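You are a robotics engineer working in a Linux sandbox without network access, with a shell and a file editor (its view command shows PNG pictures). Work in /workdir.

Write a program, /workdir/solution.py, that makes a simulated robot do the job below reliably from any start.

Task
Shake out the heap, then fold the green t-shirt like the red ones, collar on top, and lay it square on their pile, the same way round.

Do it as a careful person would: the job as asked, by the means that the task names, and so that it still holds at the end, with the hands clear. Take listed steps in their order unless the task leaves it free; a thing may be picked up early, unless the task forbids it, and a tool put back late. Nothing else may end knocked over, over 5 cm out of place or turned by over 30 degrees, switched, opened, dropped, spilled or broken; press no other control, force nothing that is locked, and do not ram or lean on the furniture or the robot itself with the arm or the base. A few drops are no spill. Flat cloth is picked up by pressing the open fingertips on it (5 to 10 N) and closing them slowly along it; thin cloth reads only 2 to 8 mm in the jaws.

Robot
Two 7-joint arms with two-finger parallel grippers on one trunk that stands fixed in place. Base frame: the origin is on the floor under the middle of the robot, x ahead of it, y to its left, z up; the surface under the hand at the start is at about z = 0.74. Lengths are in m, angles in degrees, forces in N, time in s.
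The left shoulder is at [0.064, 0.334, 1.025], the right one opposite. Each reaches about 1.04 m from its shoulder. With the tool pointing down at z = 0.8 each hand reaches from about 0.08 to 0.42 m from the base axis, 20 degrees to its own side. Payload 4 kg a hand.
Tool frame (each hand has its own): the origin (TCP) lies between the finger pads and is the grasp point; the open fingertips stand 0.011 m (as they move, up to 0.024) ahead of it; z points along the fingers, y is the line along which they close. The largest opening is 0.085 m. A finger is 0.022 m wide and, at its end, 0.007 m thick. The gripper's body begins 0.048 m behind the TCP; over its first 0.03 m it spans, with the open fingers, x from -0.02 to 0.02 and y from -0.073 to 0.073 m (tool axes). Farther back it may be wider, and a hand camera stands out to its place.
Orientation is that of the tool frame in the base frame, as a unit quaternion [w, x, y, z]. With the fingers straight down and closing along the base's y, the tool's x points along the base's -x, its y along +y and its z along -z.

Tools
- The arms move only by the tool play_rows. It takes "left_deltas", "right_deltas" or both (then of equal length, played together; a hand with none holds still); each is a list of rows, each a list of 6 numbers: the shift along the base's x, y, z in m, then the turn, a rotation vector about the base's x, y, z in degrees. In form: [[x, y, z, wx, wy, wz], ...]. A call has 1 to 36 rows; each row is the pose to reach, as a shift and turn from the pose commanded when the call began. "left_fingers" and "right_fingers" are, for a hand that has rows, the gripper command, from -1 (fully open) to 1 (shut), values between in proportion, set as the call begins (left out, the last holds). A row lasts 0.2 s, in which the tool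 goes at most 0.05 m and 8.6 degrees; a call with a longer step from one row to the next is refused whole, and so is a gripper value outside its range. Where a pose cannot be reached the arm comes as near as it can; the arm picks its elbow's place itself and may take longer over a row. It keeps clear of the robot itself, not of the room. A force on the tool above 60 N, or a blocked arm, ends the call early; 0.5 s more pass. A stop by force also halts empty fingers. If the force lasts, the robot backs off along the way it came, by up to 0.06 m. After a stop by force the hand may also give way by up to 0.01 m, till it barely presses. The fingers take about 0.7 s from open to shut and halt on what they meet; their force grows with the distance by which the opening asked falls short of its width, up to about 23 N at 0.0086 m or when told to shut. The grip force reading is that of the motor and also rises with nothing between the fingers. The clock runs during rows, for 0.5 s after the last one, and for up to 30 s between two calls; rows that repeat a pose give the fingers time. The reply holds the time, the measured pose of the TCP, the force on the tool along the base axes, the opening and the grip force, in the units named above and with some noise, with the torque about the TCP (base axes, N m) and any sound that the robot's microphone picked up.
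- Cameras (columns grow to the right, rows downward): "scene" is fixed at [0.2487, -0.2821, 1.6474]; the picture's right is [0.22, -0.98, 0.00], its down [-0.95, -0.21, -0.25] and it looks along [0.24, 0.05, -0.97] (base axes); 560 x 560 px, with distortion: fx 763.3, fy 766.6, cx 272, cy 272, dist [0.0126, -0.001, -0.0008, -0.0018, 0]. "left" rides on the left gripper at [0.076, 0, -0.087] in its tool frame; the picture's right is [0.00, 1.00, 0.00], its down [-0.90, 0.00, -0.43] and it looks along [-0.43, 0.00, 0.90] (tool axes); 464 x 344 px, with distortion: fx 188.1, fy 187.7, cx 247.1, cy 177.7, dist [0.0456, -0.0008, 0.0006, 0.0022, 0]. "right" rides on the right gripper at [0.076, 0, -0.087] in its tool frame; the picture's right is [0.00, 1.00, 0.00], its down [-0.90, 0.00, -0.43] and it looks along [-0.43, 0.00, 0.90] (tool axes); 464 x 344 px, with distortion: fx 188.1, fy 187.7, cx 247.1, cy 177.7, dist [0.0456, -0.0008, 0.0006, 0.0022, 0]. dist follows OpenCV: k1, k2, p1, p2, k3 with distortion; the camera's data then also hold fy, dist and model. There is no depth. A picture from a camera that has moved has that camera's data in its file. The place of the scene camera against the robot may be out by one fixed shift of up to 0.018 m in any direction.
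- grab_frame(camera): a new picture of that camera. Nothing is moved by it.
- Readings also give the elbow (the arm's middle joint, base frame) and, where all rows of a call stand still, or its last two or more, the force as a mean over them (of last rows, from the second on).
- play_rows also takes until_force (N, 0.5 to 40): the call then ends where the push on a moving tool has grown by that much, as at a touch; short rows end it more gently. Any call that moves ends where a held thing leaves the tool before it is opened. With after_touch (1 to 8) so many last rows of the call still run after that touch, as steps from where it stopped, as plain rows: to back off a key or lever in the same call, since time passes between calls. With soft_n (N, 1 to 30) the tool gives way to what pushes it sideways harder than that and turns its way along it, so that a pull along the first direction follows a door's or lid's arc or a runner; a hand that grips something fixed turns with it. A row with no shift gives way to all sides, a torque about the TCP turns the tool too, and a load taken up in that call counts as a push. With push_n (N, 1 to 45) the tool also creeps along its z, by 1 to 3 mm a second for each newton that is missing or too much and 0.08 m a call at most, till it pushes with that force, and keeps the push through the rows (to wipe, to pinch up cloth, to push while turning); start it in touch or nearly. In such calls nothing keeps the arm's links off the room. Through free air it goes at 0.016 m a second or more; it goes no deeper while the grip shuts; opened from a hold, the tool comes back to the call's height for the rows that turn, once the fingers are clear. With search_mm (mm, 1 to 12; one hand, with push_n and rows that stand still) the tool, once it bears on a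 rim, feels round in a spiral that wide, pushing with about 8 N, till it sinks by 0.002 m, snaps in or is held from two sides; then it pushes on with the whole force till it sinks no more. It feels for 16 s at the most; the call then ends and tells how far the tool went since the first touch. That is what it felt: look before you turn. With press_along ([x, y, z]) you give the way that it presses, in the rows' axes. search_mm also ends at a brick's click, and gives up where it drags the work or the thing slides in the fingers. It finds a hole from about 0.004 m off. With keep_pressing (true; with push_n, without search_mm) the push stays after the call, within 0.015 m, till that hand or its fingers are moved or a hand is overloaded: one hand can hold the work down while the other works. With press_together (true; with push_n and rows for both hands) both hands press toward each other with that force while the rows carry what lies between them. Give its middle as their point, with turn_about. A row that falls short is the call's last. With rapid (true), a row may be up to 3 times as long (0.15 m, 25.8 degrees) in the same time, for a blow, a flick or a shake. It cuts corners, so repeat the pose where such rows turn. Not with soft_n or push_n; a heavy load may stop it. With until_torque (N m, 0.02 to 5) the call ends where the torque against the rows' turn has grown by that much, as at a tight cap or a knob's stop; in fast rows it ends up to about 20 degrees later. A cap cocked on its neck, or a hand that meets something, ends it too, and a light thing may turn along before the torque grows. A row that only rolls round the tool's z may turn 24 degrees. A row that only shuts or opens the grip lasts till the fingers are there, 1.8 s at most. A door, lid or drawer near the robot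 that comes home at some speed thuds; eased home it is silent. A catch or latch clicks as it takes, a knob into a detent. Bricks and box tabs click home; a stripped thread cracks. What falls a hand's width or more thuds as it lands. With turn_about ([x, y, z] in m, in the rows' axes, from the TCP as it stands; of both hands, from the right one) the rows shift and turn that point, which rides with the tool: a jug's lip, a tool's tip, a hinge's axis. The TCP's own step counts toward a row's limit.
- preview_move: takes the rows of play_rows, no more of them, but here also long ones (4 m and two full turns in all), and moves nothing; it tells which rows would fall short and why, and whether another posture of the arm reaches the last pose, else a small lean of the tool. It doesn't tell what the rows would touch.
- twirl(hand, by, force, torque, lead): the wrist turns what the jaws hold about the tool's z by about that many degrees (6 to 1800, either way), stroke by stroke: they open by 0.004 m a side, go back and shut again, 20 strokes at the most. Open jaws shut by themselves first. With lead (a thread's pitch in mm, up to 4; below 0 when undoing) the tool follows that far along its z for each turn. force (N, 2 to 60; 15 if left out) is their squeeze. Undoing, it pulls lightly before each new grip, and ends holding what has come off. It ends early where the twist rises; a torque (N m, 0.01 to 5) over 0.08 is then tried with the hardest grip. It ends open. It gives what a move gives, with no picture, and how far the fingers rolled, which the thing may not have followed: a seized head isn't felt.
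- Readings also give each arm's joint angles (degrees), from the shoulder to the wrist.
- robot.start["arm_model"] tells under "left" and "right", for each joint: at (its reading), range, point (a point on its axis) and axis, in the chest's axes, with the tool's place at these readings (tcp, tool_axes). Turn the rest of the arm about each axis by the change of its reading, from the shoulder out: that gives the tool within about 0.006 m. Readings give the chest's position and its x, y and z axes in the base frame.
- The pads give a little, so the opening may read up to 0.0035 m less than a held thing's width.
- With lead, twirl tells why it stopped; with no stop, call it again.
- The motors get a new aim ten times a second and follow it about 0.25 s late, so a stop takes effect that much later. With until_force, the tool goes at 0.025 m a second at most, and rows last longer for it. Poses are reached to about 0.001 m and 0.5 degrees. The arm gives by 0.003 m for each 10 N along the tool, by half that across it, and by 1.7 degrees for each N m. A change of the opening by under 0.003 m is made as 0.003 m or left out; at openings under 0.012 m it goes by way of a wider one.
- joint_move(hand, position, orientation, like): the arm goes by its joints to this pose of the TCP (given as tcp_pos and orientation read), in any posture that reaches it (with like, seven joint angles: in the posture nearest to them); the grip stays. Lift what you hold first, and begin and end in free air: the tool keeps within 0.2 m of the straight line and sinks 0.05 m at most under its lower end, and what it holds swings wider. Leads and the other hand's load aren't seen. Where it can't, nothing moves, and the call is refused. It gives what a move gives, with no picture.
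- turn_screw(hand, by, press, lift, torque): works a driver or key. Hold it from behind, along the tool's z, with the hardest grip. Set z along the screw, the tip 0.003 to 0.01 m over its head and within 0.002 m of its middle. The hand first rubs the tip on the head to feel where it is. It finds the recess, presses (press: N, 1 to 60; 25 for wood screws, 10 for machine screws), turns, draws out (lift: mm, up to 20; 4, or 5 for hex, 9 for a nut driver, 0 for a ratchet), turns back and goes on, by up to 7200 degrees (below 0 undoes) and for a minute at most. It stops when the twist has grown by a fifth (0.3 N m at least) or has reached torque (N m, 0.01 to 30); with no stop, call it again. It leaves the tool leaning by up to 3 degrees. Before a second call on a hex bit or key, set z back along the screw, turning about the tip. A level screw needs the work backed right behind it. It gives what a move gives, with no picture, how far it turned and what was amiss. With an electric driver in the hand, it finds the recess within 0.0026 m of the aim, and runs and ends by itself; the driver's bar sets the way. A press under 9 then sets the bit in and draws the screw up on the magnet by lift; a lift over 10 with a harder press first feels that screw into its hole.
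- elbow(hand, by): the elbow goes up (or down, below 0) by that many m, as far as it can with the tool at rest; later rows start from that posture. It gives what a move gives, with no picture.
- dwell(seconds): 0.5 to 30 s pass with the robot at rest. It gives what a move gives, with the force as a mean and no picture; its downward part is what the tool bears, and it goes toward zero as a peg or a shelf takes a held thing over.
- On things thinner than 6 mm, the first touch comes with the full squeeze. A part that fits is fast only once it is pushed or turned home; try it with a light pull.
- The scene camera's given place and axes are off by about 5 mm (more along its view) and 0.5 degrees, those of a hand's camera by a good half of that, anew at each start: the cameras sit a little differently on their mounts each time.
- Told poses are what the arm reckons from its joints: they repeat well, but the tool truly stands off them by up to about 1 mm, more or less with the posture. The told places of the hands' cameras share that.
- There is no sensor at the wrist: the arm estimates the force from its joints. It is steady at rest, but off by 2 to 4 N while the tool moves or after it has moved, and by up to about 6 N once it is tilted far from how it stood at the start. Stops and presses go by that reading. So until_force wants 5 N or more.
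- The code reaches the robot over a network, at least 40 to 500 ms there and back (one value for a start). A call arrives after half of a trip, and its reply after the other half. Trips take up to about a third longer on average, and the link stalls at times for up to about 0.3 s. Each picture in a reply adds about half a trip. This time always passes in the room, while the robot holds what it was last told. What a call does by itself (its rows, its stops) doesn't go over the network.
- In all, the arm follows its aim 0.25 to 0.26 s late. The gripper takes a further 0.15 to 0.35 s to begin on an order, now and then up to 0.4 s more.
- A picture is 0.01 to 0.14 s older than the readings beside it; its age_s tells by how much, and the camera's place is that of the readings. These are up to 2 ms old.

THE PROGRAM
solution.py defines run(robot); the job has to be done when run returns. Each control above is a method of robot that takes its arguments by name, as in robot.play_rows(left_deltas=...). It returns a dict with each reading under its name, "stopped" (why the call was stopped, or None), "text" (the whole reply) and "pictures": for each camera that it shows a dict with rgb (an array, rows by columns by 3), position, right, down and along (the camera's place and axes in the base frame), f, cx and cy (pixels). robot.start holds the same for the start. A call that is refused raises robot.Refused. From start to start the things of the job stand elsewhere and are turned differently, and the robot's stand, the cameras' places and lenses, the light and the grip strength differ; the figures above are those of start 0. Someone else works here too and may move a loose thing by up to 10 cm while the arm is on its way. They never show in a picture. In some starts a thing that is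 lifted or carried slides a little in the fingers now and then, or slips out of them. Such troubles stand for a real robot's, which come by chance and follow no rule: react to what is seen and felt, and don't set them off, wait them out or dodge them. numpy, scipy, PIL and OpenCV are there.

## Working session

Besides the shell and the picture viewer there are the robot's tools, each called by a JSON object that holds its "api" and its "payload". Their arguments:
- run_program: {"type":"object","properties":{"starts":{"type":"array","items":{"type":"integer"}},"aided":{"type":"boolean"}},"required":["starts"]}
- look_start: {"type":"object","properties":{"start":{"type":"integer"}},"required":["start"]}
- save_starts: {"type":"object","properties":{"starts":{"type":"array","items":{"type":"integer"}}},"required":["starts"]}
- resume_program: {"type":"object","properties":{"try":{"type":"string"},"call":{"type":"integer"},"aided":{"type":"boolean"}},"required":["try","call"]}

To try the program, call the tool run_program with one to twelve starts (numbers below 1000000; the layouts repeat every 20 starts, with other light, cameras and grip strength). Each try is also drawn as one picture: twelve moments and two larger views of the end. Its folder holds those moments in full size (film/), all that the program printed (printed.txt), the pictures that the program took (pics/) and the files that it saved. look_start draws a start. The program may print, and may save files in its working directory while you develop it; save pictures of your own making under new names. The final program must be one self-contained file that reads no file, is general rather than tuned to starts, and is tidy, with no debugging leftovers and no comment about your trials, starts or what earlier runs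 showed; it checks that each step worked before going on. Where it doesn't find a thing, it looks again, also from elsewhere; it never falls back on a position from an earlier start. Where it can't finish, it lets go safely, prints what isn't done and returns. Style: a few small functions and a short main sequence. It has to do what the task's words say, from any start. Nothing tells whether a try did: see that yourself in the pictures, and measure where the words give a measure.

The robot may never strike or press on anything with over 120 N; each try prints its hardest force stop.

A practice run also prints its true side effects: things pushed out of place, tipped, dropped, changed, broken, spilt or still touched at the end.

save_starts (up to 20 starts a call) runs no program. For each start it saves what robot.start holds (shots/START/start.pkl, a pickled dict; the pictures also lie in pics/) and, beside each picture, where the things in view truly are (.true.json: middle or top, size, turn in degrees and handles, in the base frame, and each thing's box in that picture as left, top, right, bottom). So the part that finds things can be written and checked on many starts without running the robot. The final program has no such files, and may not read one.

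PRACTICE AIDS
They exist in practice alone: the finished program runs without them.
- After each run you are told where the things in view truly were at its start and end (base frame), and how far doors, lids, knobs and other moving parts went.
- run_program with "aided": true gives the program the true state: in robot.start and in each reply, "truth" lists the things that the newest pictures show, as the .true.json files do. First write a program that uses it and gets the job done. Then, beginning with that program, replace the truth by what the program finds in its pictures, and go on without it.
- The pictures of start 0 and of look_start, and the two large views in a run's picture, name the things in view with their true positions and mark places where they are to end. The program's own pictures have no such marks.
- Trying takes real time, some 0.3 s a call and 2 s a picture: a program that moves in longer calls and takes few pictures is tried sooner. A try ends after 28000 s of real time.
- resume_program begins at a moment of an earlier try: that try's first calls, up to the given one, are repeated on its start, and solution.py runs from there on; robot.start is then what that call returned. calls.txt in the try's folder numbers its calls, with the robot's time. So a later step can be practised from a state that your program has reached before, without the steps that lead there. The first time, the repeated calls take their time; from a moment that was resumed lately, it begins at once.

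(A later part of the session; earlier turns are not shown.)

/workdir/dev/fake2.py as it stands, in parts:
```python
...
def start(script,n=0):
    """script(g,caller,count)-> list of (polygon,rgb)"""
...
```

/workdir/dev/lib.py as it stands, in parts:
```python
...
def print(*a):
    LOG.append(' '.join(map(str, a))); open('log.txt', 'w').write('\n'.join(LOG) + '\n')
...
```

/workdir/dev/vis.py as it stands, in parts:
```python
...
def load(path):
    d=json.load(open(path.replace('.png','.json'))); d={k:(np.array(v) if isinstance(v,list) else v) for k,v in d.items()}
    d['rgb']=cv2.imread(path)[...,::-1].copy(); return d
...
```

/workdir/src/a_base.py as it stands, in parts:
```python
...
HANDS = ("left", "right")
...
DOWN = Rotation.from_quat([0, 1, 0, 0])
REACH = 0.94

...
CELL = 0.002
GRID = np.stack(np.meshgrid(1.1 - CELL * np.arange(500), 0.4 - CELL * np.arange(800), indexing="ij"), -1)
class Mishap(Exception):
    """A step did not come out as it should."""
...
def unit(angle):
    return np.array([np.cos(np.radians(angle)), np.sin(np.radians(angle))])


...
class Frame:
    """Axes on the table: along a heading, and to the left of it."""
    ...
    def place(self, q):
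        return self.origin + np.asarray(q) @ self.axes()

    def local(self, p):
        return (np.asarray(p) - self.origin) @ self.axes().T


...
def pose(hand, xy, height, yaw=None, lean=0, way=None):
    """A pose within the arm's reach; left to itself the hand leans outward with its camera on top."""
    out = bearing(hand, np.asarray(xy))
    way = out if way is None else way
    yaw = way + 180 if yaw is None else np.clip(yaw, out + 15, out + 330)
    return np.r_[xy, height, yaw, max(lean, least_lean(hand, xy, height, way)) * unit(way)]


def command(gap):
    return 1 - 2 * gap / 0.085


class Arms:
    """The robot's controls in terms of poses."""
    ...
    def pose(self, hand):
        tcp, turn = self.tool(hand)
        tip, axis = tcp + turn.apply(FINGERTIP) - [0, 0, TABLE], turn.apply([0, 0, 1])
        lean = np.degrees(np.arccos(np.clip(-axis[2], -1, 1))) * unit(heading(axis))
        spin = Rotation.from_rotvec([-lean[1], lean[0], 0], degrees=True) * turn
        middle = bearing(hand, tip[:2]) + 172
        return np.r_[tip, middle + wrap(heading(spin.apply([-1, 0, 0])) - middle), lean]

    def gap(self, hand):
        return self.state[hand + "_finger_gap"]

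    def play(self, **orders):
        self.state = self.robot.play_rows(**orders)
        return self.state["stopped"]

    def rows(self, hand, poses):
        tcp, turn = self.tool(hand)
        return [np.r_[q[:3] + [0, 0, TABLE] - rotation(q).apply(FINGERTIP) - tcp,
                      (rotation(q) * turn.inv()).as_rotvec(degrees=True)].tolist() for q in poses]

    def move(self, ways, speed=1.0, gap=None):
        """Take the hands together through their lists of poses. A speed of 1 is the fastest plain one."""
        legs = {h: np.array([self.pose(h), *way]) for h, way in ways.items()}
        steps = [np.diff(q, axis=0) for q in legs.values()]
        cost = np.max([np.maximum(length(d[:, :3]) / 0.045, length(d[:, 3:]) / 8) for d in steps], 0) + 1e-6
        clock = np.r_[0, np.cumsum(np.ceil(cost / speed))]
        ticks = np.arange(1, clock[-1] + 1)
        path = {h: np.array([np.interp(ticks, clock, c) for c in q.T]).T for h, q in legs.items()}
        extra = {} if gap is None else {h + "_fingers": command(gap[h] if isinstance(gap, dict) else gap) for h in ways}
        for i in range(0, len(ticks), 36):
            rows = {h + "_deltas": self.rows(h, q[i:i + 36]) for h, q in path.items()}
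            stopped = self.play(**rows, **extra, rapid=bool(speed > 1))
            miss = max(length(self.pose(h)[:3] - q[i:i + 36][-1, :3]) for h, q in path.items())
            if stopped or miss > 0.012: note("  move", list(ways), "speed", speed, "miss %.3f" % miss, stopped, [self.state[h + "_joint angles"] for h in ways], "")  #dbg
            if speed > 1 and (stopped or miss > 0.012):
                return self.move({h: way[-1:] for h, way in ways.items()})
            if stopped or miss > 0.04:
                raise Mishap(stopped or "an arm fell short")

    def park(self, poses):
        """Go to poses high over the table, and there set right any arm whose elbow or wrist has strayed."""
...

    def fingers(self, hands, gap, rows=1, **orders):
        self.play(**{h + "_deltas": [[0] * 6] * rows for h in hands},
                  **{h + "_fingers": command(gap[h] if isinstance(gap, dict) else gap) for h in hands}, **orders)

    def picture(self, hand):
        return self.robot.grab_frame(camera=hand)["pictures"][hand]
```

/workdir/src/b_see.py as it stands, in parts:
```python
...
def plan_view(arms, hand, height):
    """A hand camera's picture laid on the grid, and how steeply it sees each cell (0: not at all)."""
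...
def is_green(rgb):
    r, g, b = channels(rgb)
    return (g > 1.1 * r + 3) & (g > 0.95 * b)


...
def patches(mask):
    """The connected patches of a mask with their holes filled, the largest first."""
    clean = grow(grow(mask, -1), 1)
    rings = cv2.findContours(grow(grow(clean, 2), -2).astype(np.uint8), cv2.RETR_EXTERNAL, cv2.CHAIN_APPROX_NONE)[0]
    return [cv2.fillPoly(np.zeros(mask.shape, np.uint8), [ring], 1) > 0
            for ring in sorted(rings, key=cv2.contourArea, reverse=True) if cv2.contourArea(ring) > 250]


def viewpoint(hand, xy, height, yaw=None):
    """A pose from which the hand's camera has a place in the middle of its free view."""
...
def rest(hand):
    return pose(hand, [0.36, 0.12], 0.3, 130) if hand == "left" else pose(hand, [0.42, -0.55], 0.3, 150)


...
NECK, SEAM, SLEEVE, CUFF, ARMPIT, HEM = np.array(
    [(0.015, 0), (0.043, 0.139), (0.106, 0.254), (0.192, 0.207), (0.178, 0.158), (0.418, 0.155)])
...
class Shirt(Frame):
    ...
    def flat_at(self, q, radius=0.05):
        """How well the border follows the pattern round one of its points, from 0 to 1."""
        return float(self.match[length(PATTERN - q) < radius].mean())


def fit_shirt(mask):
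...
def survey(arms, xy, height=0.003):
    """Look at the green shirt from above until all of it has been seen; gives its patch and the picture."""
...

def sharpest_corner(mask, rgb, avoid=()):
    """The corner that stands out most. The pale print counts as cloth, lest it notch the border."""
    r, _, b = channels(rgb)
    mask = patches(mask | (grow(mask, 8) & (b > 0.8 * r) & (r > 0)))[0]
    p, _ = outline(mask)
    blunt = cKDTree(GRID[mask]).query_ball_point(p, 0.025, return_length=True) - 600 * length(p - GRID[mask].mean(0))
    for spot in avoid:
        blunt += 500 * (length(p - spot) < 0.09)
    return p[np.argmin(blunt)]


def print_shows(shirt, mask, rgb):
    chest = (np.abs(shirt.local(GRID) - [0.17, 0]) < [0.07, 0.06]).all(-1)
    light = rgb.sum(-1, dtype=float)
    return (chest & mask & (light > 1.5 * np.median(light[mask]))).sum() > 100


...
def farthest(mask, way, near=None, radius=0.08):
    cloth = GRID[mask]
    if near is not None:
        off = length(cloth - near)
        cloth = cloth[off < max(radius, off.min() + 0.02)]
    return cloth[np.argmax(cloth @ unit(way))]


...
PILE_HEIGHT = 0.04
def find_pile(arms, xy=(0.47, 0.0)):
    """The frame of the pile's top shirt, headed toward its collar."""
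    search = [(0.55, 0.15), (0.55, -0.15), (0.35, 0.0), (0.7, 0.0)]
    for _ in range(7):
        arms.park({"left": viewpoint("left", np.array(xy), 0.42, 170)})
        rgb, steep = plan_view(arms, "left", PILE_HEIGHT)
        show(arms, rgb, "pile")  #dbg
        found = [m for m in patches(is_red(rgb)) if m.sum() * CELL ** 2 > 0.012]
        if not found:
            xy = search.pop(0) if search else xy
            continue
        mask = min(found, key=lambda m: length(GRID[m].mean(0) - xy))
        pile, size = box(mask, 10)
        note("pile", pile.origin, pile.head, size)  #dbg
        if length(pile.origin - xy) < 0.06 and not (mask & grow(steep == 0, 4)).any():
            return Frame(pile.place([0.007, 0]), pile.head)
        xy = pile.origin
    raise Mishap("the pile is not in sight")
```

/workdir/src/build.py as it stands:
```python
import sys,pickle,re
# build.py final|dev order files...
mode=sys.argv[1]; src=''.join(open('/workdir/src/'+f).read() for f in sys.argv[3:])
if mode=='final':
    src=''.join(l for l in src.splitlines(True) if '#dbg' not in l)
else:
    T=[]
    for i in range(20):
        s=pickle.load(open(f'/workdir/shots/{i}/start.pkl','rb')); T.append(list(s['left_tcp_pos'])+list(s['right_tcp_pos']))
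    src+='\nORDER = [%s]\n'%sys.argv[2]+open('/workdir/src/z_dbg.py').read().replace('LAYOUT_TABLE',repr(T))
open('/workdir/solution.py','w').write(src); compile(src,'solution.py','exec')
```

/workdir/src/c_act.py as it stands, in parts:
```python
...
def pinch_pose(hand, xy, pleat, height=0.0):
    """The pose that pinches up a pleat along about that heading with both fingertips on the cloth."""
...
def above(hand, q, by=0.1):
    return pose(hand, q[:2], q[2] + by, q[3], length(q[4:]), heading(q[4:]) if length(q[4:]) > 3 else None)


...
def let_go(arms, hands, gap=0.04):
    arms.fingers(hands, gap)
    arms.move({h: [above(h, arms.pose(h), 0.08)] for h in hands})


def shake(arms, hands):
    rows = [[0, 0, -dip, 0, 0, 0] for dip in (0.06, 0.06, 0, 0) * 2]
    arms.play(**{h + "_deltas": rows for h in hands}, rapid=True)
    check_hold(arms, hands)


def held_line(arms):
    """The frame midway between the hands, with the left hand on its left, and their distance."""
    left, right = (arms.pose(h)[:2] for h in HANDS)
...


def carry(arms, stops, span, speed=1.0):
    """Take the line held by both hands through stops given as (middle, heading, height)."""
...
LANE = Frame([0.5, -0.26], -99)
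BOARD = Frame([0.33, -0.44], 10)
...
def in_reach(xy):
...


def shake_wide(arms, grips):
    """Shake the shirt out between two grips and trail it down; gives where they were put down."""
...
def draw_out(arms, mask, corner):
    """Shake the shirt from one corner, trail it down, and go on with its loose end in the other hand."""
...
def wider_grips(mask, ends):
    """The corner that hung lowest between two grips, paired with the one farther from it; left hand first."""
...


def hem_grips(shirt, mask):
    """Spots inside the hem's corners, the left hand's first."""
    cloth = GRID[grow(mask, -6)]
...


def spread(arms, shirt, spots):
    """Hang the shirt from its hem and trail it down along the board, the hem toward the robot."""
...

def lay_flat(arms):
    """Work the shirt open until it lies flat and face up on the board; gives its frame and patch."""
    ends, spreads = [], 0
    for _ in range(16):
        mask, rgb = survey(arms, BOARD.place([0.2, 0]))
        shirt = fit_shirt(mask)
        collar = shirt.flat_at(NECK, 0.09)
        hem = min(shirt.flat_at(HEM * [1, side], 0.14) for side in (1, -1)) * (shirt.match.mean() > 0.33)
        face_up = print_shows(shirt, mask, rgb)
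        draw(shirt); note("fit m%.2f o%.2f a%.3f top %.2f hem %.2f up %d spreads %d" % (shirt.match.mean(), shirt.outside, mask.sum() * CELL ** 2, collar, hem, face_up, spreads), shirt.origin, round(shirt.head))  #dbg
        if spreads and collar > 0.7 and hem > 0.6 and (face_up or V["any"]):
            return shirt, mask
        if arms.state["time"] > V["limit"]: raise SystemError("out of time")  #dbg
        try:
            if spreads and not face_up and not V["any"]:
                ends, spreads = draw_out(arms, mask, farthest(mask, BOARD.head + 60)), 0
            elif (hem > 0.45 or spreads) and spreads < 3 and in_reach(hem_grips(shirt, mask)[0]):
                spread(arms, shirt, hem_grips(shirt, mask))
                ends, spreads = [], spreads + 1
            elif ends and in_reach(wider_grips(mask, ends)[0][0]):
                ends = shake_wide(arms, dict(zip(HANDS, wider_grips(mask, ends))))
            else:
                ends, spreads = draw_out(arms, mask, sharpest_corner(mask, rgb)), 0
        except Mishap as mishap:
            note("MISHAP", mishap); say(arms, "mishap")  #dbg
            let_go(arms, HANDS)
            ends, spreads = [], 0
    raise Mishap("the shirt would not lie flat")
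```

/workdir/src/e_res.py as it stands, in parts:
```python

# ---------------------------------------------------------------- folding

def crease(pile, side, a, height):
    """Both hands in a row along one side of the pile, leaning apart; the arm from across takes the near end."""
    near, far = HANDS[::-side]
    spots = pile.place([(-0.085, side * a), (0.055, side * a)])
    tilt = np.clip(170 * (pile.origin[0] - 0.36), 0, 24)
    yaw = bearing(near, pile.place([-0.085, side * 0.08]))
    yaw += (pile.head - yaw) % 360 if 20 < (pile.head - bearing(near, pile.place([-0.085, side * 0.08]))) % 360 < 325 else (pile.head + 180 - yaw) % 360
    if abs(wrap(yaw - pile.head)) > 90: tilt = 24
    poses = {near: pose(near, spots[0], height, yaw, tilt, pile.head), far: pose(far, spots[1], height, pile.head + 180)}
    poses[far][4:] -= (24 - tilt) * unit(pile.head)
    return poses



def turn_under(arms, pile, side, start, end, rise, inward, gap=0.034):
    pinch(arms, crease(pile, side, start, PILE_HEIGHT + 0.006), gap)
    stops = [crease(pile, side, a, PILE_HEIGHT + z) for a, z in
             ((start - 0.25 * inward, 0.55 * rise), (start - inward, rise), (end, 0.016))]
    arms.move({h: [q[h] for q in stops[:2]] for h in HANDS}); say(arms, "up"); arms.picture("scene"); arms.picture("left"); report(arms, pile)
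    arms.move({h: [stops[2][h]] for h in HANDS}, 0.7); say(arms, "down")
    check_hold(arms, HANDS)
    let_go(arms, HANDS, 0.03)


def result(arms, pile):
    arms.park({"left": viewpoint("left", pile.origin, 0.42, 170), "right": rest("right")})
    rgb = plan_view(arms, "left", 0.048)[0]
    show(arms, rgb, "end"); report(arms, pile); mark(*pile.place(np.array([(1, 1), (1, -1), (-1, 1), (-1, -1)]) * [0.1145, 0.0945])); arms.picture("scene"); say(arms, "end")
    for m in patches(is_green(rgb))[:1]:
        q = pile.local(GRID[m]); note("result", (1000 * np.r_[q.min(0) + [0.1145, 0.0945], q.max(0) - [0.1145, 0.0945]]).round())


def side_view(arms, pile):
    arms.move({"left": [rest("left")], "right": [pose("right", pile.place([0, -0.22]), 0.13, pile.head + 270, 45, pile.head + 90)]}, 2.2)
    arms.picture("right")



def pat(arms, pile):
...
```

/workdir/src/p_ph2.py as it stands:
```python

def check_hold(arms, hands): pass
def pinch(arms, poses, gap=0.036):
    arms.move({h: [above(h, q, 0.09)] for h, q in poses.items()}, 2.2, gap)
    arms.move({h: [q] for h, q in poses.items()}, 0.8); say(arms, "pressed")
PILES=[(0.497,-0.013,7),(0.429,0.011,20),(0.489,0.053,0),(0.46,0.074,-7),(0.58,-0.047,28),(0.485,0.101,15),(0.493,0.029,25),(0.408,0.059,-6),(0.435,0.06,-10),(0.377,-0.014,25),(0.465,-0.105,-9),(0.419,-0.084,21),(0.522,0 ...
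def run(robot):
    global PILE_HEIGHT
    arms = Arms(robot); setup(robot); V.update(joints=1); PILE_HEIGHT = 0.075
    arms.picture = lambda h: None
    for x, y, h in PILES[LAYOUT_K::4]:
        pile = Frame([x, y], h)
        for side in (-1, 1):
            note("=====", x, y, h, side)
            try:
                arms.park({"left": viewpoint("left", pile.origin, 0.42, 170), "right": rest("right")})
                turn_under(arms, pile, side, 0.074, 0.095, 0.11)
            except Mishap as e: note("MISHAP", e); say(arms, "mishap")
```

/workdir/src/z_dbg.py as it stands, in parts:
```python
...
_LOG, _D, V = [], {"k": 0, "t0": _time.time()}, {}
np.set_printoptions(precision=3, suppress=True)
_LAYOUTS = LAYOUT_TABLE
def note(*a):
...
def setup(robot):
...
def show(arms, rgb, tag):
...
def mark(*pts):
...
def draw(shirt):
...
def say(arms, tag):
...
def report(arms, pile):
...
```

View /tmp/a.png

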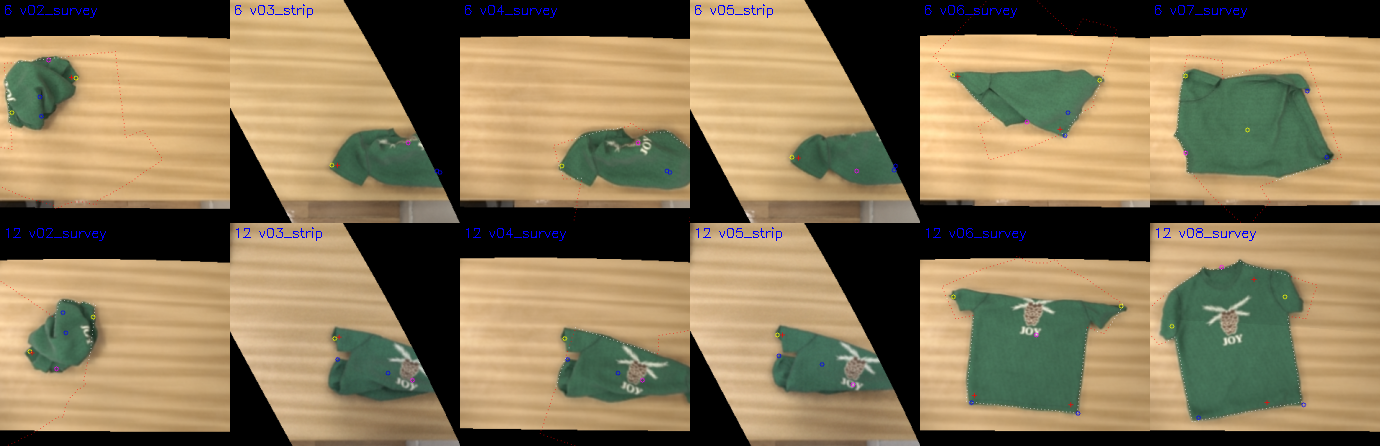

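```bash
cd /workdir/src; cp c_act.py old_c_act_018.py; cp b_see.py old_b_see_018.py; cp a_base.py old_a_base_018.py; python - <<'EOF'
def sub(f,a,b):
    s=open(f).read(); assert s.count(a)==1,(f,a,s.count(a)); open(f,'w').write(s.replace(a,b))
sub('a_base.py','REACH = 0.94','REACH = 0.92')
sub('a_base.py','command(gap[h] if isinstance(gap, dict) else gap) for h in ways}','command(gap) for h in ways}')
sub('a_base.py','''    def fingers(self, hands, gap, rows=1, **orders):
        self.play(**{h + "_deltas": [[0] * 6] * rows for h in hands},
                  **{h + "_fingers": command(gap[h] if isinstance(gap, dict) else gap) for h in hands}, **orders)
''','''    def lower(self, poses):
        """Go slowly down to poses, or until a hand touches something."""
        self.play(**{h + "_deltas": self.rows(h, np.linspace(self.pose(h), q, 5)[1:]) for h, q in poses.items()},
                  until_force=10)
        if self.state["stopped"]: note("  lower", self.state["stopped"])  #dbg

    def fingers(self, hands, gap, rows=1, **orders):
        self.play(**{h + "_deltas": [[0] * 6] * rows for h in hands},
                  **{h + "_fingers": command(gap) for h in hands}, **orders)
''')
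sub('b_see.py','pose(hand, [0.36, 0.12], 0.3, 130)','pose(hand, [0.42, 0.24], 0.3, 140)')
sub('b_see.py','''def sharpest_corner(mask, rgb, avoid=()):
    """The corner that stands out most. The pale print counts as cloth, lest it notch the border."""''','''def sharpest_corner(mask, rgb, avoid):
    """The corner that stands out most, if it can be over the free table. The pale print counts as cloth."""''')
sub('b_see.py','''    for spot in avoid:
        blunt += 500''','''    blunt += 3000 * np.maximum(p[:, 1] + 0.15, 0)
    for spot in avoid:
        blunt += 500''')
sub('b_see.py','return Frame(pile.place([0.007, 0]), pile.head)','return pile')
sub('c_act.py','''    arms.move({h: [q] for h, q in poses.items()}, 0.8)
    press = dict(push_n=7, press_along=[0, 0, -1])
    arms.fingers(poses, gap, 6, **press)
''','''    arms.lower(poses)
    press = dict(push_n=7, press_along=[0, 0, -1])
    for _ in range(4):
        arms.fingers(poses, gap, 6, **press)
        if all(arms.state[h + "_force"][2] > 4.5 for h in poses):
            break
''')
sub('c_act.py','''def shake(arms, hands):''','''def put_down(arms):
    """After a mishap, let go; what one hand still holds up is first lowered onto the free table."""
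    holding = [h for h in HANDS if 0.001 < arms.gap(h) < 0.012 and arms.pose(h)[2] > 0.1][-1:]
    with suppress(Mishap):
        for hand in holding:
            other = HANDS[hand == "left"]
            arms.fingers([other], 0.04)
            arms.move({other: [above(other, arms.pose(other)), rest(other)]})
            arms.move({hand: [pose(hand, LANE.origin, height, arms.pose(hand)[3]) for height in (0.55, 0.12)]})
    with suppress(Mishap):
        let_go(arms, HANDS)


def shake(arms, hands):''')
s=open('c_act.py').read()
s=s[:s.index('def lay_flat')]+'''def lay_flat(arms):
    """Work the shirt open until it lies flat and face up on the board; gives its frame."""
    ends, spreads, missed = [], 0, []
    for _ in range(14):
        mask, rgb = survey(arms, BOARD.place([0.2, 0]))
        shirt = fit_shirt(mask)
        collar = shirt.flat_at(NECK, 0.09)
        hem = min(shirt.flat_at(HEM * [1, side], 0.14) for side in (1, -1)) * (shirt.match.mean() > 0.33)
        face_up = print_shows(shirt, mask, rgb)
        draw(shirt); note("fit m%.2f o%.2f a%.3f top %.2f hem %.2f up %d spreads %d" % (shirt.match.mean(), shirt.outside, mask.sum() * CELL ** 2, collar, hem, face_up, spreads), shirt.origin, round(shirt.head))  #dbg
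        if arms.state["time"] > V["limit"]: raise SystemError("out of time")  #dbg
        if spreads and V.pop("flip", 0): face_up = False  #dbg
        if spreads and face_up and collar > 0.7 and hem > 0.6:
            return shirt
        corner = sharpest_corner(mask, rgb, missed)
        try:
            if spreads and not face_up:
                ends, spreads = draw_out(arms, mask, farthest(mask, BOARD.head + 60)), 0
            elif (hem > 0.45 or spreads) and spreads < 3 and in_reach(hem_grips(shirt, mask)[0]):
                spread(arms, shirt, hem_grips(shirt, mask))
                ends, spreads = [], spreads + 1
            elif ends and in_reach(wider_grips(mask, ends)[0][0]):
                ends = shake_wide(arms, dict(zip(HANDS, wider_grips(mask, ends))))
            else:
                ends, spreads = draw_out(arms, mask, corner), 0
        except Mishap as mishap:
            note("MISHAP", mishap); say(arms, "mishap")  #dbg
            print("Shaking out again:", mishap)
            put_down(arms)
            ends, spreads, missed = [], 0, [corner]
    raise Mishap("the shirt would not lie flat")
'''
open('c_act.py','w').write(s)
open('d_fold.py','w').write('''

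# ---------------------------------------------------------------- folding

FOLDED = np.array([0.229, 0.189])
FOLD_LINE = 0.215
CREASE_GRIP, CREASE_GAP = 0.06, 0.052


def lay_halved(arms, shirt, pile):
    """Lift the shirt by its fold line, so that it hangs double, and trail it onto the pile, chest up."""
    spots = shirt.place([(FOLD_LINE, -0.11), (FOLD_LINE, 0.11)])
    pinch(arms, {h: pinch_pose(h, p, shirt.head + 90, 0.002) for h, p in zip(HANDS, spots)})
    line, span = held_line(arms)
    far, near = pile.place([(0.13, 0.012), (-0.088, 0.012)])
    carry(arms, [(line.origin, line.head, 0.12), (line.origin, line.head, 0.31), (far, pile.head, 0.31)], span)
    say(arms, "hung"); arms.picture("left"); report(arms, pile)  #dbg
    carry(arms, [(far, pile.head, PILE_HEIGHT + 0.22), (near, pile.head, PILE_HEIGHT + 0.012)], span, 0.7)
    let_go(arms, HANDS, 0.035)


def crease(pile, side, out, height):
    """Both hands in a row along one side of the pile (1 left, -1 right), leaning apart.

    The arm that reaches across takes the near end, unless the pile stands too far off for that."""
    far_off = pile.origin[0] > 0.54
    near, far = HANDS[::-1] if side > 0 or far_off else HANDS
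    spots = pile.place([(-0.076, side * out), (0.064, side * out)])
    lean = np.clip(170 * (pile.origin[0] - 0.353), 0, 24)
    yaw = pile.head + (180 if far_off else 360 if near == "right" else 0)
    poses = {near: pose(near, spots[0], PILE_HEIGHT + height, yaw, lean, pile.head),
             far: pose(far, spots[1], PILE_HEIGHT + height, pile.head + 180)}
    poses[far][4:] -= (24 - lean) * unit(pile.head)
    return poses


def turn_under(arms, pile, side, end):
    """Lift one side by its crease until the flap with the sleeve hangs, and lay it back over the flap."""
    pinch(arms, crease(pile, side, CREASE_GRIP, 0.006), CREASE_GAP)
    stops = [crease(pile, side, out, height) for out, height in ((0.022, 0.075), (-0.09, 0.135), (end, 0.016))]
    arms.move({h: [q[h] for q in stops[:2]] for h in HANDS})
    say(arms, "up"); arms.picture("left")  #dbg
    arms.move({h: [stops[2][h]] for h in HANDS}, 0.7)
    say(arms, "down")  #dbg
    check_hold(arms, HANDS)
    let_go(arms, HANDS, 0.03)


def inspect(arms, pile):
    """How far the shirt's near, right, far and left edge stand out beyond the pile's."""
    arms.park({"left": viewpoint("left", pile.origin, 0.42, 170), "right": rest("right")})
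    rgb, _ = plan_view(arms, "left", PILE_HEIGHT + 0.012)
    show(arms, rgb, "end"); report(arms, pile); mark(*pile.place(np.array([(1, 1), (1, -1), (-1, 1), (-1, -1)]) * FOLDED / 2)); arms.picture("scene")  #dbg
    for mask in patches(is_green(rgb))[:1]:
        cloth = pile.local(GRID[mask])
        edges = np.r_[-cloth.min(0) - FOLDED / 2, cloth.max(0) - FOLDED / 2]
        note("result", (1000 * edges).round())  #dbg
        return edges
    raise Mishap("the shirt is not on the pile")


def fold(arms, shirt, pile):
    lay_halved(arms, shirt, pile)
    inspect(arms, pile)
    for side, end in ((-1, 0.097), (1, 0.079)):
        turn_under(arms, pile, side, end)
        inspect(arms, pile)


def run(robot):
    arms = Arms(robot)
    setup(robot); V.update(limit=330, flip=LAYOUT in FLIP)  #dbg
    for _ in range(3):
        try:
            shirt = lay_flat(arms)
            fold(arms, shirt, find_pile(arms))
            return
        except SystemError: return  #dbg
        except Mishap as mishap:
            note("MISHAP end", mishap); say(arms, "mishap")  #dbg
            print("Starting over:", mishap)
            put_down(arms)
    print("Not done: the green shirt does not lie neatly folded on the pile.")
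''')
open('p_ph2.py','w').write('''
def check_hold(arms, hands): pass
def pinch(arms, poses, gap=0.036):
    arms.move({h: [above(h, q, 0.09)] for h, q in poses.items()}, 2.2, gap)
    arms.move({h: [q] for h, q in poses.items()}, 0.8); say(arms, "pressed")
PILES=[(0.497,-0.013,7),(0.429,0.011,20),(0.489,0.053,0),(0.46,0.074,-7),(0.58,-0.047,28),(0.485,0.101,15),(0.493,0.029,25),(0.408,0.059,-6),(0.435,0.06,-10),(0.377,-0.014,25),(0.465,-0.105,-9),(0.419,-0.084,21),(0.522,0.028,1),(0.406,0.107,11),(0.388,-0.062,-8),(0.43,-0.078,30),(0.535,-0.08,28),(0.56,0.08,-10),(0.535,0.05,25),(0.57,-0.06,0)]
def run(robot):
    global PILE_HEIGHT
    arms = Arms(robot); setup(robot); V.update(joints=1); PILE_HEIGHT = 0.08
    arms.picture = lambda h: None
    for x, y, h in PILES[LAYOUT_K::4]:
        pile = Frame([x, y], h)
        for side, end in ((-1, 0.097), (1, 0.079)):
            note("=====", x, y, h, side)
            try:
                arms.park({"left": viewpoint("left", pile.origin, 0.42, 170), "right": rest("right")})
                turn_under(arms, pile, side, end)
            except Mishap as e: note("MISHAP", e); say(arms, "mishap")
''')
EOF
sed -i 's/^_LAYOUTS = LAYOUT_TABLE/_LAYOUTS = LAYOUT_TABLE; FLIP = ()/' z_dbg.py
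python - <<'EOF'
import json,glob
for i in range(20):
    T=sum([json.load(open(f))['things'] for f in glob.glob('/workdir/shots/%d/pics/*.true.json'%i)],[])
    print(i,[(t['centre'][:2],t['yaw']+90) for t in T if 'red t-shirt' in t['name'] and t['centre'][2]>.76][:1],end='; ')
EOF
python build.py dev 0,2,3,12 a_base.py b_see.py c_act.py d_fold.py p_ph2.py
```

```text
0 [([0.497, -0.013], 7.0)]; 1 [([0.429, 0.011], 20.0)]; 2 [([0.489, 0.053], 0.0)]; 3 [([0.46, 0.074], -7.0)]; 4 [([0.58, -0.047], 28.0)]; 5 [([0.485, 0.101], 15.0)]; 6 [([0.493, 0.029], 25.0)]; 7 [([0.408, 0.059], -6.0)]; 8 [([0.435, 0.06], -10.0)]; 9 [([0.377, -0.014], 25.0)]; 10 [([0.465, -0.105], -9.0)]; 11 [([0.419, -0.084], 21.0)]; 12 [([0.522, 0.028], 1.0)]; 13 [([0.406, 0.107], 11.0)]; 14 [([0.447, -0.019], -9.0)]; 15 [([0.388, -0.062], -8.0)]; 16 [([0.513, -0.075], 19.0)]; 17 [([0.419, -0.031], -7.0)]; 18 [([0.43, -0.078], 30.0)]; 19 [([0.438, -0.008], 5.0)]; 
```

{"api": "run_program", "payload": {"starts": [0,2,3,12], "aided": true}}

```text
start 0: the program ran to its end; ended at 177 s after 74 calls; force stops 0; side effects: none; picture: runs/022_start0/film.png
truly, at the start (base frame, m): green t-shirt middle [0.492, -0.402, 0.77], its own corners (two of the hem, then the upper outer ends) [[0.562, -0.394, 0.742], [0.507, -0.401, 0.741], [0.455, -0.301, 0.741], [0.551, -0.478, 0.741]], the middle of its top edge [0.405, -0.376, 0.744], 20% lying open; folded red t-shirt middle [0.497, -0.013, 0.771], turned -83.0 degrees; folded red t-shirt middle [0.509, -0.004, 0.75], turned -86.0 degrees
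truly, at the end (base frame, m): green t-shirt middle [0.492, -0.402, 0.77], its own corners (two of the hem, then the upper outer ends) [[0.562, -0.394, 0.742], [0.507, -0.401, 0.741], [0.455, -0.301, 0.741], [0.551, -0.478, 0.741]], the middle of its top edge [0.405, -0.376, 0.744], 20% lying open; folded red t-shirt middle [0.497, -0.013, 0.771], turned -83.0 degrees; folded red t-shirt middle [0.509, -0.004, 0.75], turned -86.0 degrees; label feeder middle [0.451, 0.26, 0.777], turned -90.0 degrees; address label middle [0.408, 0.26, 0.815], turned -90.0 degrees; shirt basket middle [0.823, 0.018, 0.782], turned -97.0 degrees
truly, parts that move: red mailer right inner wall turns from 90 (shut) to 0 (open) degrees: 0 at the start, 0 to 0 on the way, 0 at the end; red mailer right wall top turns from 90 (shut) to 0 (open) degrees: 0 at the start, 0 to 0 on the way, 0 at the end; red mailer right lid wing turns from 90 (shut) to 0 (open) degrees: 0 at the start, 0 to 0 on the way, 0 at the end; red mailer right outer wall turns from 90 (shut) to 0 (open) degrees: -0 at the start, -0 to -0 on the way, -0 at the end; red mailer right back ear turns from 90 (shut) to 0 (open) degrees: 0 at the start, 0 to 0 on the way, 0 at the end

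start 2: the program ran to its end; ended at 187 s after 75 calls; force stops 0; side effects: none; picture: runs/022_start2/film.png
truly, at the start (base frame, m): green t-shirt middle [0.559, -0.327, 0.77], its own corners (two of the hem, then the upper outer ends) [[0.488, -0.335, 0.742], [0.543, -0.329, 0.741], [0.595, -0.429, 0.741], [0.499, -0.252, 0.741]], the middle of its top edge [0.645, -0.354, 0.744], 20% lying open; folded red t-shirt middle [0.489, 0.053, 0.771], turned -90.0 degrees; folded red t-shirt middle [0.499, 0.055, 0.75], turned -93.0 degrees; address label middle [0.458, 0.31, 0.815], turned -90.0 degrees; label feeder middle [0.501, 0.31, 0.777], turned -90.0 degrees; shirt basket middle [0.844, 0.08, 0.782], turned -83.0 degrees
truly, at the end (base frame, m): green t-shirt middle [0.559, -0.327, 0.77], its own corners (two of the hem, then the upper outer ends) [[0.488, -0.335, 0.742], [0.543, -0.329, 0.741], [0.595, -0.429, 0.741], [0.499, -0.252, 0.741]], the middle of its top edge [0.645, -0.354, 0.744], 20% lying open; address label middle [0.458, 0.31, 0.815], turned -90.0 degrees; folded red t-shirt middle [0.489, 0.053, 0.771], turned -90.0 degrees; label feeder middle [0.501, 0.31, 0.777], turned -90.0 degrees; folded red t-shirt middle [0.499, 0.055, 0.75], turned -93.0 degrees; shirt basket middle [0.844, 0.08, 0.782], turned -83.0 degrees; red mailer right inner wall middle [0.411, 0.449, 0.741], turned to 0.0 degrees (shut 90.0, open 0.0); red mailer right wall top middle [0.411, 0.48, 0.741], turned to 0.0 degrees (shut 90.0, open 0.0); red mailer right back ear middle [0.495, 0.52, 0.741], turned to 0.0 degrees (shut 90.0, open 0.0); red mailer right outer wall middle [0.411, 0.513, 0.741], turned to -0.0 degrees (shut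 90.0, open 0.0); red mailer right lid wing middle [0.581, 0.532, 0.741], turned to 0.0 degrees (shut 90.0, open 0.0); red mailer right front ear middle [0.327, 0.52, 0.741], turned to -0.0 degrees (shut 90.0, open 0.0)
truly, parts that move: red mailer right inner wall turns from 90 (shut) to 0 (open) degrees: 0 at the start, 0 to 0 on the way, 0 at the end; red mailer right lid wing turns from 90 (shut) to 0 (open) degrees: 0 at the start, 0 to 0 on the way, 0 at the end; red mailer right wall top turns from 90 (shut) to 0 (open) degrees: 0 at the start, 0 to 0 on the way, 0 at the end; red mailer right back ear turns from 90 (shut) to 0 (open) degrees: 0 at the start, 0 to 0 on the way, 0 at the end; red mailer right outer wall turns from 90 (shut) to 0 (open) degrees: -0 at the start, -0 to -0 on the way, -0 at the end; red mailer right front ear turns from 90 (shut) to 0 (open) degrees: -0 at the start, -0 to -0 on the way, -0 at the end

start 3: the program ran to its end; ended at 172 s after 72 calls; force stops 0; side effects: none; picture: runs/022_start3/film.png
truly, at the start (base frame, m): green t-shirt middle [0.491, -0.303, 0.77], its own corners (two of the hem, then the upper outer ends) [[0.562, -0.295, 0.742], [0.507, -0.301, 0.741], [0.455, -0.201, 0.741], [0.551, -0.378, 0.741]], the middle of its top edge [0.405, -0.276, 0.744], 20% lying open; folded red t-shirt middle [0.46, 0.074, 0.771], turned -97.0 degrees; folded red t-shirt middle [0.47, 0.071, 0.75], turned -99.0 degrees
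truly, at the end (base frame, m): green t-shirt middle [0.491, -0.303, 0.77], its own corners (two of the hem, then the upper outer ends) [[0.562, -0.295, 0.742], [0.507, -0.301, 0.741], [0.455, -0.201, 0.741], [0.551, -0.378, 0.741]], the middle of its top edge [0.405, -0.276, 0.744], 20% lying open; folded red t-shirt middle [0.46, 0.074, 0.771], turned -97.0 degrees; folded red t-shirt middle [0.47, 0.071, 0.75], turned -99.0 degrees; label feeder middle [0.451, 0.36, 0.777], turned -90.0 degrees; address label middle [0.408, 0.36, 0.815], turned -90.0 degrees; shirt basket middle [0.792, 0.06, 0.782], turned -81.0 degrees; red mailer right inner wall middle [0.361, 0.498, 0.741], turned to 0.0 degrees (shut 90.0, open 0.0)
truly, parts that move: red mailer right inner wall turns from 90 (shut) to 0 (open) degrees: 0 at the start, 0 to 0 on the way, 0 at the end

start 12: the program ran to its end; ended at 176 s after 73 calls; force stops 0; side effects: none; picture: runs/022_start12/film.png
truly, at the start (base frame, m): green t-shirt middle [0.542, -0.352, 0.77], its own corners (two of the hem, then the upper outer ends) [[0.612, -0.344, 0.742], [0.557, -0.351, 0.741], [0.505, -0.251, 0.741], [0.601, -0.428, 0.741]], the middle of its top edge [0.455, -0.326, 0.744], 20% lying open; folded red t-shirt middle [0.522, 0.028, 0.771], turned -89.0 degrees; folded red t-shirt middle [0.532, 0.032, 0.75], turned -92.0 degrees; address label middle [0.458, 0.31, 0.815], turned -90.0 degrees; label feeder middle [0.501, 0.31, 0.777], turned -90.0 degrees
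truly, at the end (base frame, m): green t-shirt middle [0.542, -0.352, 0.77], its own corners (two of the hem, then the upper outer ends) [[0.612, -0.344, 0.742], [0.557, -0.351, 0.741], [0.505, -0.251, 0.741], [0.601, -0.428, 0.741]], the middle of its top edge [0.455, -0.326, 0.744], 20% lying open; folded red t-shirt middle [0.522, 0.028, 0.771], turned -89.0 degrees; folded red t-shirt middle [0.532, 0.032, 0.75], turned -92.0 degrees; shirt basket middle [0.864, 0.023, 0.782], turned -95.0 degrees; address label middle [0.458, 0.31, 0.815], turned -90.0 degrees; label feeder middle [0.501, 0.31, 0.777], turned -90.0 degrees
truly, parts that move: red mailer right inner wall turns from 90 (shut) to 0 (open) degrees: 0 at the start, 0 to 0 on the way, 0 at the end; red mailer right wall top turns from 90 (shut) to 0 (open) degrees: 0 at the start, 0 to 0 on the way, 0 at the end; red mailer right outer wall turns from 90 (shut) to 0 (open) degrees: -0 at the start, -0 to -0 on the way, -0 at the end; red mailer right back ear turns from 90 (shut) to 0 (open) degrees: 0 at the start, 0 to 0 on the way, 0 at the end; red mailer right lid wing turns from 90 (shut) to 0 (open) degrees: 0 at the start, 0 to 0 on the way, 0 at the end
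```

```bash
cd /workdir; cat > dev/ph.py <<'EOF'
import re,glob,ast,sys,numpy as np
for f in sorted(glob.glob('runs/%s_*/log.txt'%sys.argv[1])):
    for blk in open(f).read().split('=====')[1:]:
        L=blk.splitlines(); bad=[l[:110] for l in L if l.startswith(('MISHAP','  move'))]
        J=np.array([ast.literal_eval('['+re.sub(r'\] \[','],[',l[l.rindex('] [',0,l.rindex('] ['))+2:])+']') for l in L if l.startswith(('pressed','up','down'))] or np.zeros((1,2,7)))
        odd=J[:,:,5].min()<25 or np.abs(J[:,:,6]).max()>160
        if bad or odd: print(L[0],'j6min',J[:,:,5].min(0),'j7',J[:,1,6],bad)
EOF
python dev/ph.py 022
```

```text
 0.58 -0.047 28 -1 j6min [59 13] j7 [-22 -35 -16] []
 0.58 -0.047 28 1 j6min [64 17] j7 [-59 -13 -59] []
 0.535 -0.08 28 -1 j6min [72 79] j7 [-24 -31 -20] ["  move ['left', 'right'] speed 1.0 miss 0.079 None [[50.5, 80.0, -75.1, 40.6, 106.7, 104.8, 66.8], [-3.8, 61.3", 'MISHAP an arm fell short']
 0.43 -0.078 30 -1 j6min [66 74] j7 [-15 -26 -12] ["  move ['left', 'right'] speed 1.0 miss 0.013 None [[57.4, 52.1, -15.0, 49.7, 25.2, 81.6, 78.4], [7.6, 46.2, -"]
 0.535 0.05 25 -1 j6min [52 76] j7 [-19 -30 -15] ["  move ['left', 'right'] speed 1.0 miss 0.015 None [[70.2, 42.7, 29.5, 75.8, 3.9, 58.3, 104.0], [18.9, 54.0, -"]
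```

```bash
cd /workdir/src; sed -i 's/far_off = pile.origin\[0\] > 0.54/far_off = pile.place([0, -0.1])[0] > 0.55/; s/limit=330/limit=420/' d_fold.py; sed -i 's/FLIP = ()/FLIP = (17, 19)/' z_dbg.py; python build.py dev 0 a_base.py b_see.py c_act.py d_fold.py; cat > ../dev/t3.py <<'EOF'
import sys; sys.path.insert(0,'/workdir/dev')
from fake2 import *
G=(50,110,70); n=int(sys.argv[1])
S={'k':'heap'}
def rect(F,a,b,w): return F.place([(a,w),(b,w),(b,-w),(a,-w)])
def script(g,f,st):
    F=g['Frame']; B=g['BOARD']; B=F(B.place([.418,0]),B.head+180); P=g['PATTERN']; PL=F([.46,-.0],10); out=[(rect(PL,-.11,.11,.09),(170,50,70))]; k=S['k']
    if st[0]=='draw_out': return out+[(g['LANE'].place([(.15,0),(.3,.06),(.61,0),(.3,-.06)]),G)]
    if k=='heap': out+=[(rect(F([.5,-.4],0),-.1,.1,.1),G)]
    if k=='T': out+=[(np.array([(.67,-.26),(.63,-.73),(.45,-.6),(.35,-.36)]),G)]
    if k=='hem': T=F([.75,-.5],175); out+=[(T.place(P[P[:,0]>.1]),G)]
    if k=='flat': out+=[(B.place(P),G),(rect(B,.12,.2,.03),(230,230,220))]
    if k=='bundle': out+=[(rect(PL,-.112,.112,.096),G),(rect(PL,-.06,.02,.03),(230,230,220))]
    return out
g,f=start(script,n)
def hook(name,new):
    o=g[name]
    def w(*a,**k):
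        r=o(*a,**k); S['k']=new() if callable(new) else new; return r
    g[name]=w
hook('shake_wide',lambda:'T' if S['k']=='heap' else 'hem'); hook('spread','flat'); hook('lay_halved','bundle')
g['run'](f); print('dry ok',f.s['time'])
EOF
mkdir -p /tmp/dry; cd /tmp/dry; python /workdir/dev/t3.py 4 | tail -5; grep "^fit\|^result\|MISHAP" log.txt
```

```text
dry ok 104.70000000000002
fit m0.25 o0.00 a0.041 top 0.00 hem 0.00 up 0 spreads 0 [ 0.817 -0.343] 180
fit m0.35 o0.02 a0.090 top 0.08 hem 0.68 up 0 spreads 0 [ 0.641 -0.706] 109
fit m0.98 o0.01 a0.142 top 0.97 hem 0.99 up 1 spreads 1 [ 0.742 -0.367] 190
result [-1.  3. -1.  3.]
result [-1.  3. -1.  3.]
result [-1.  3. -1.  3.]
```

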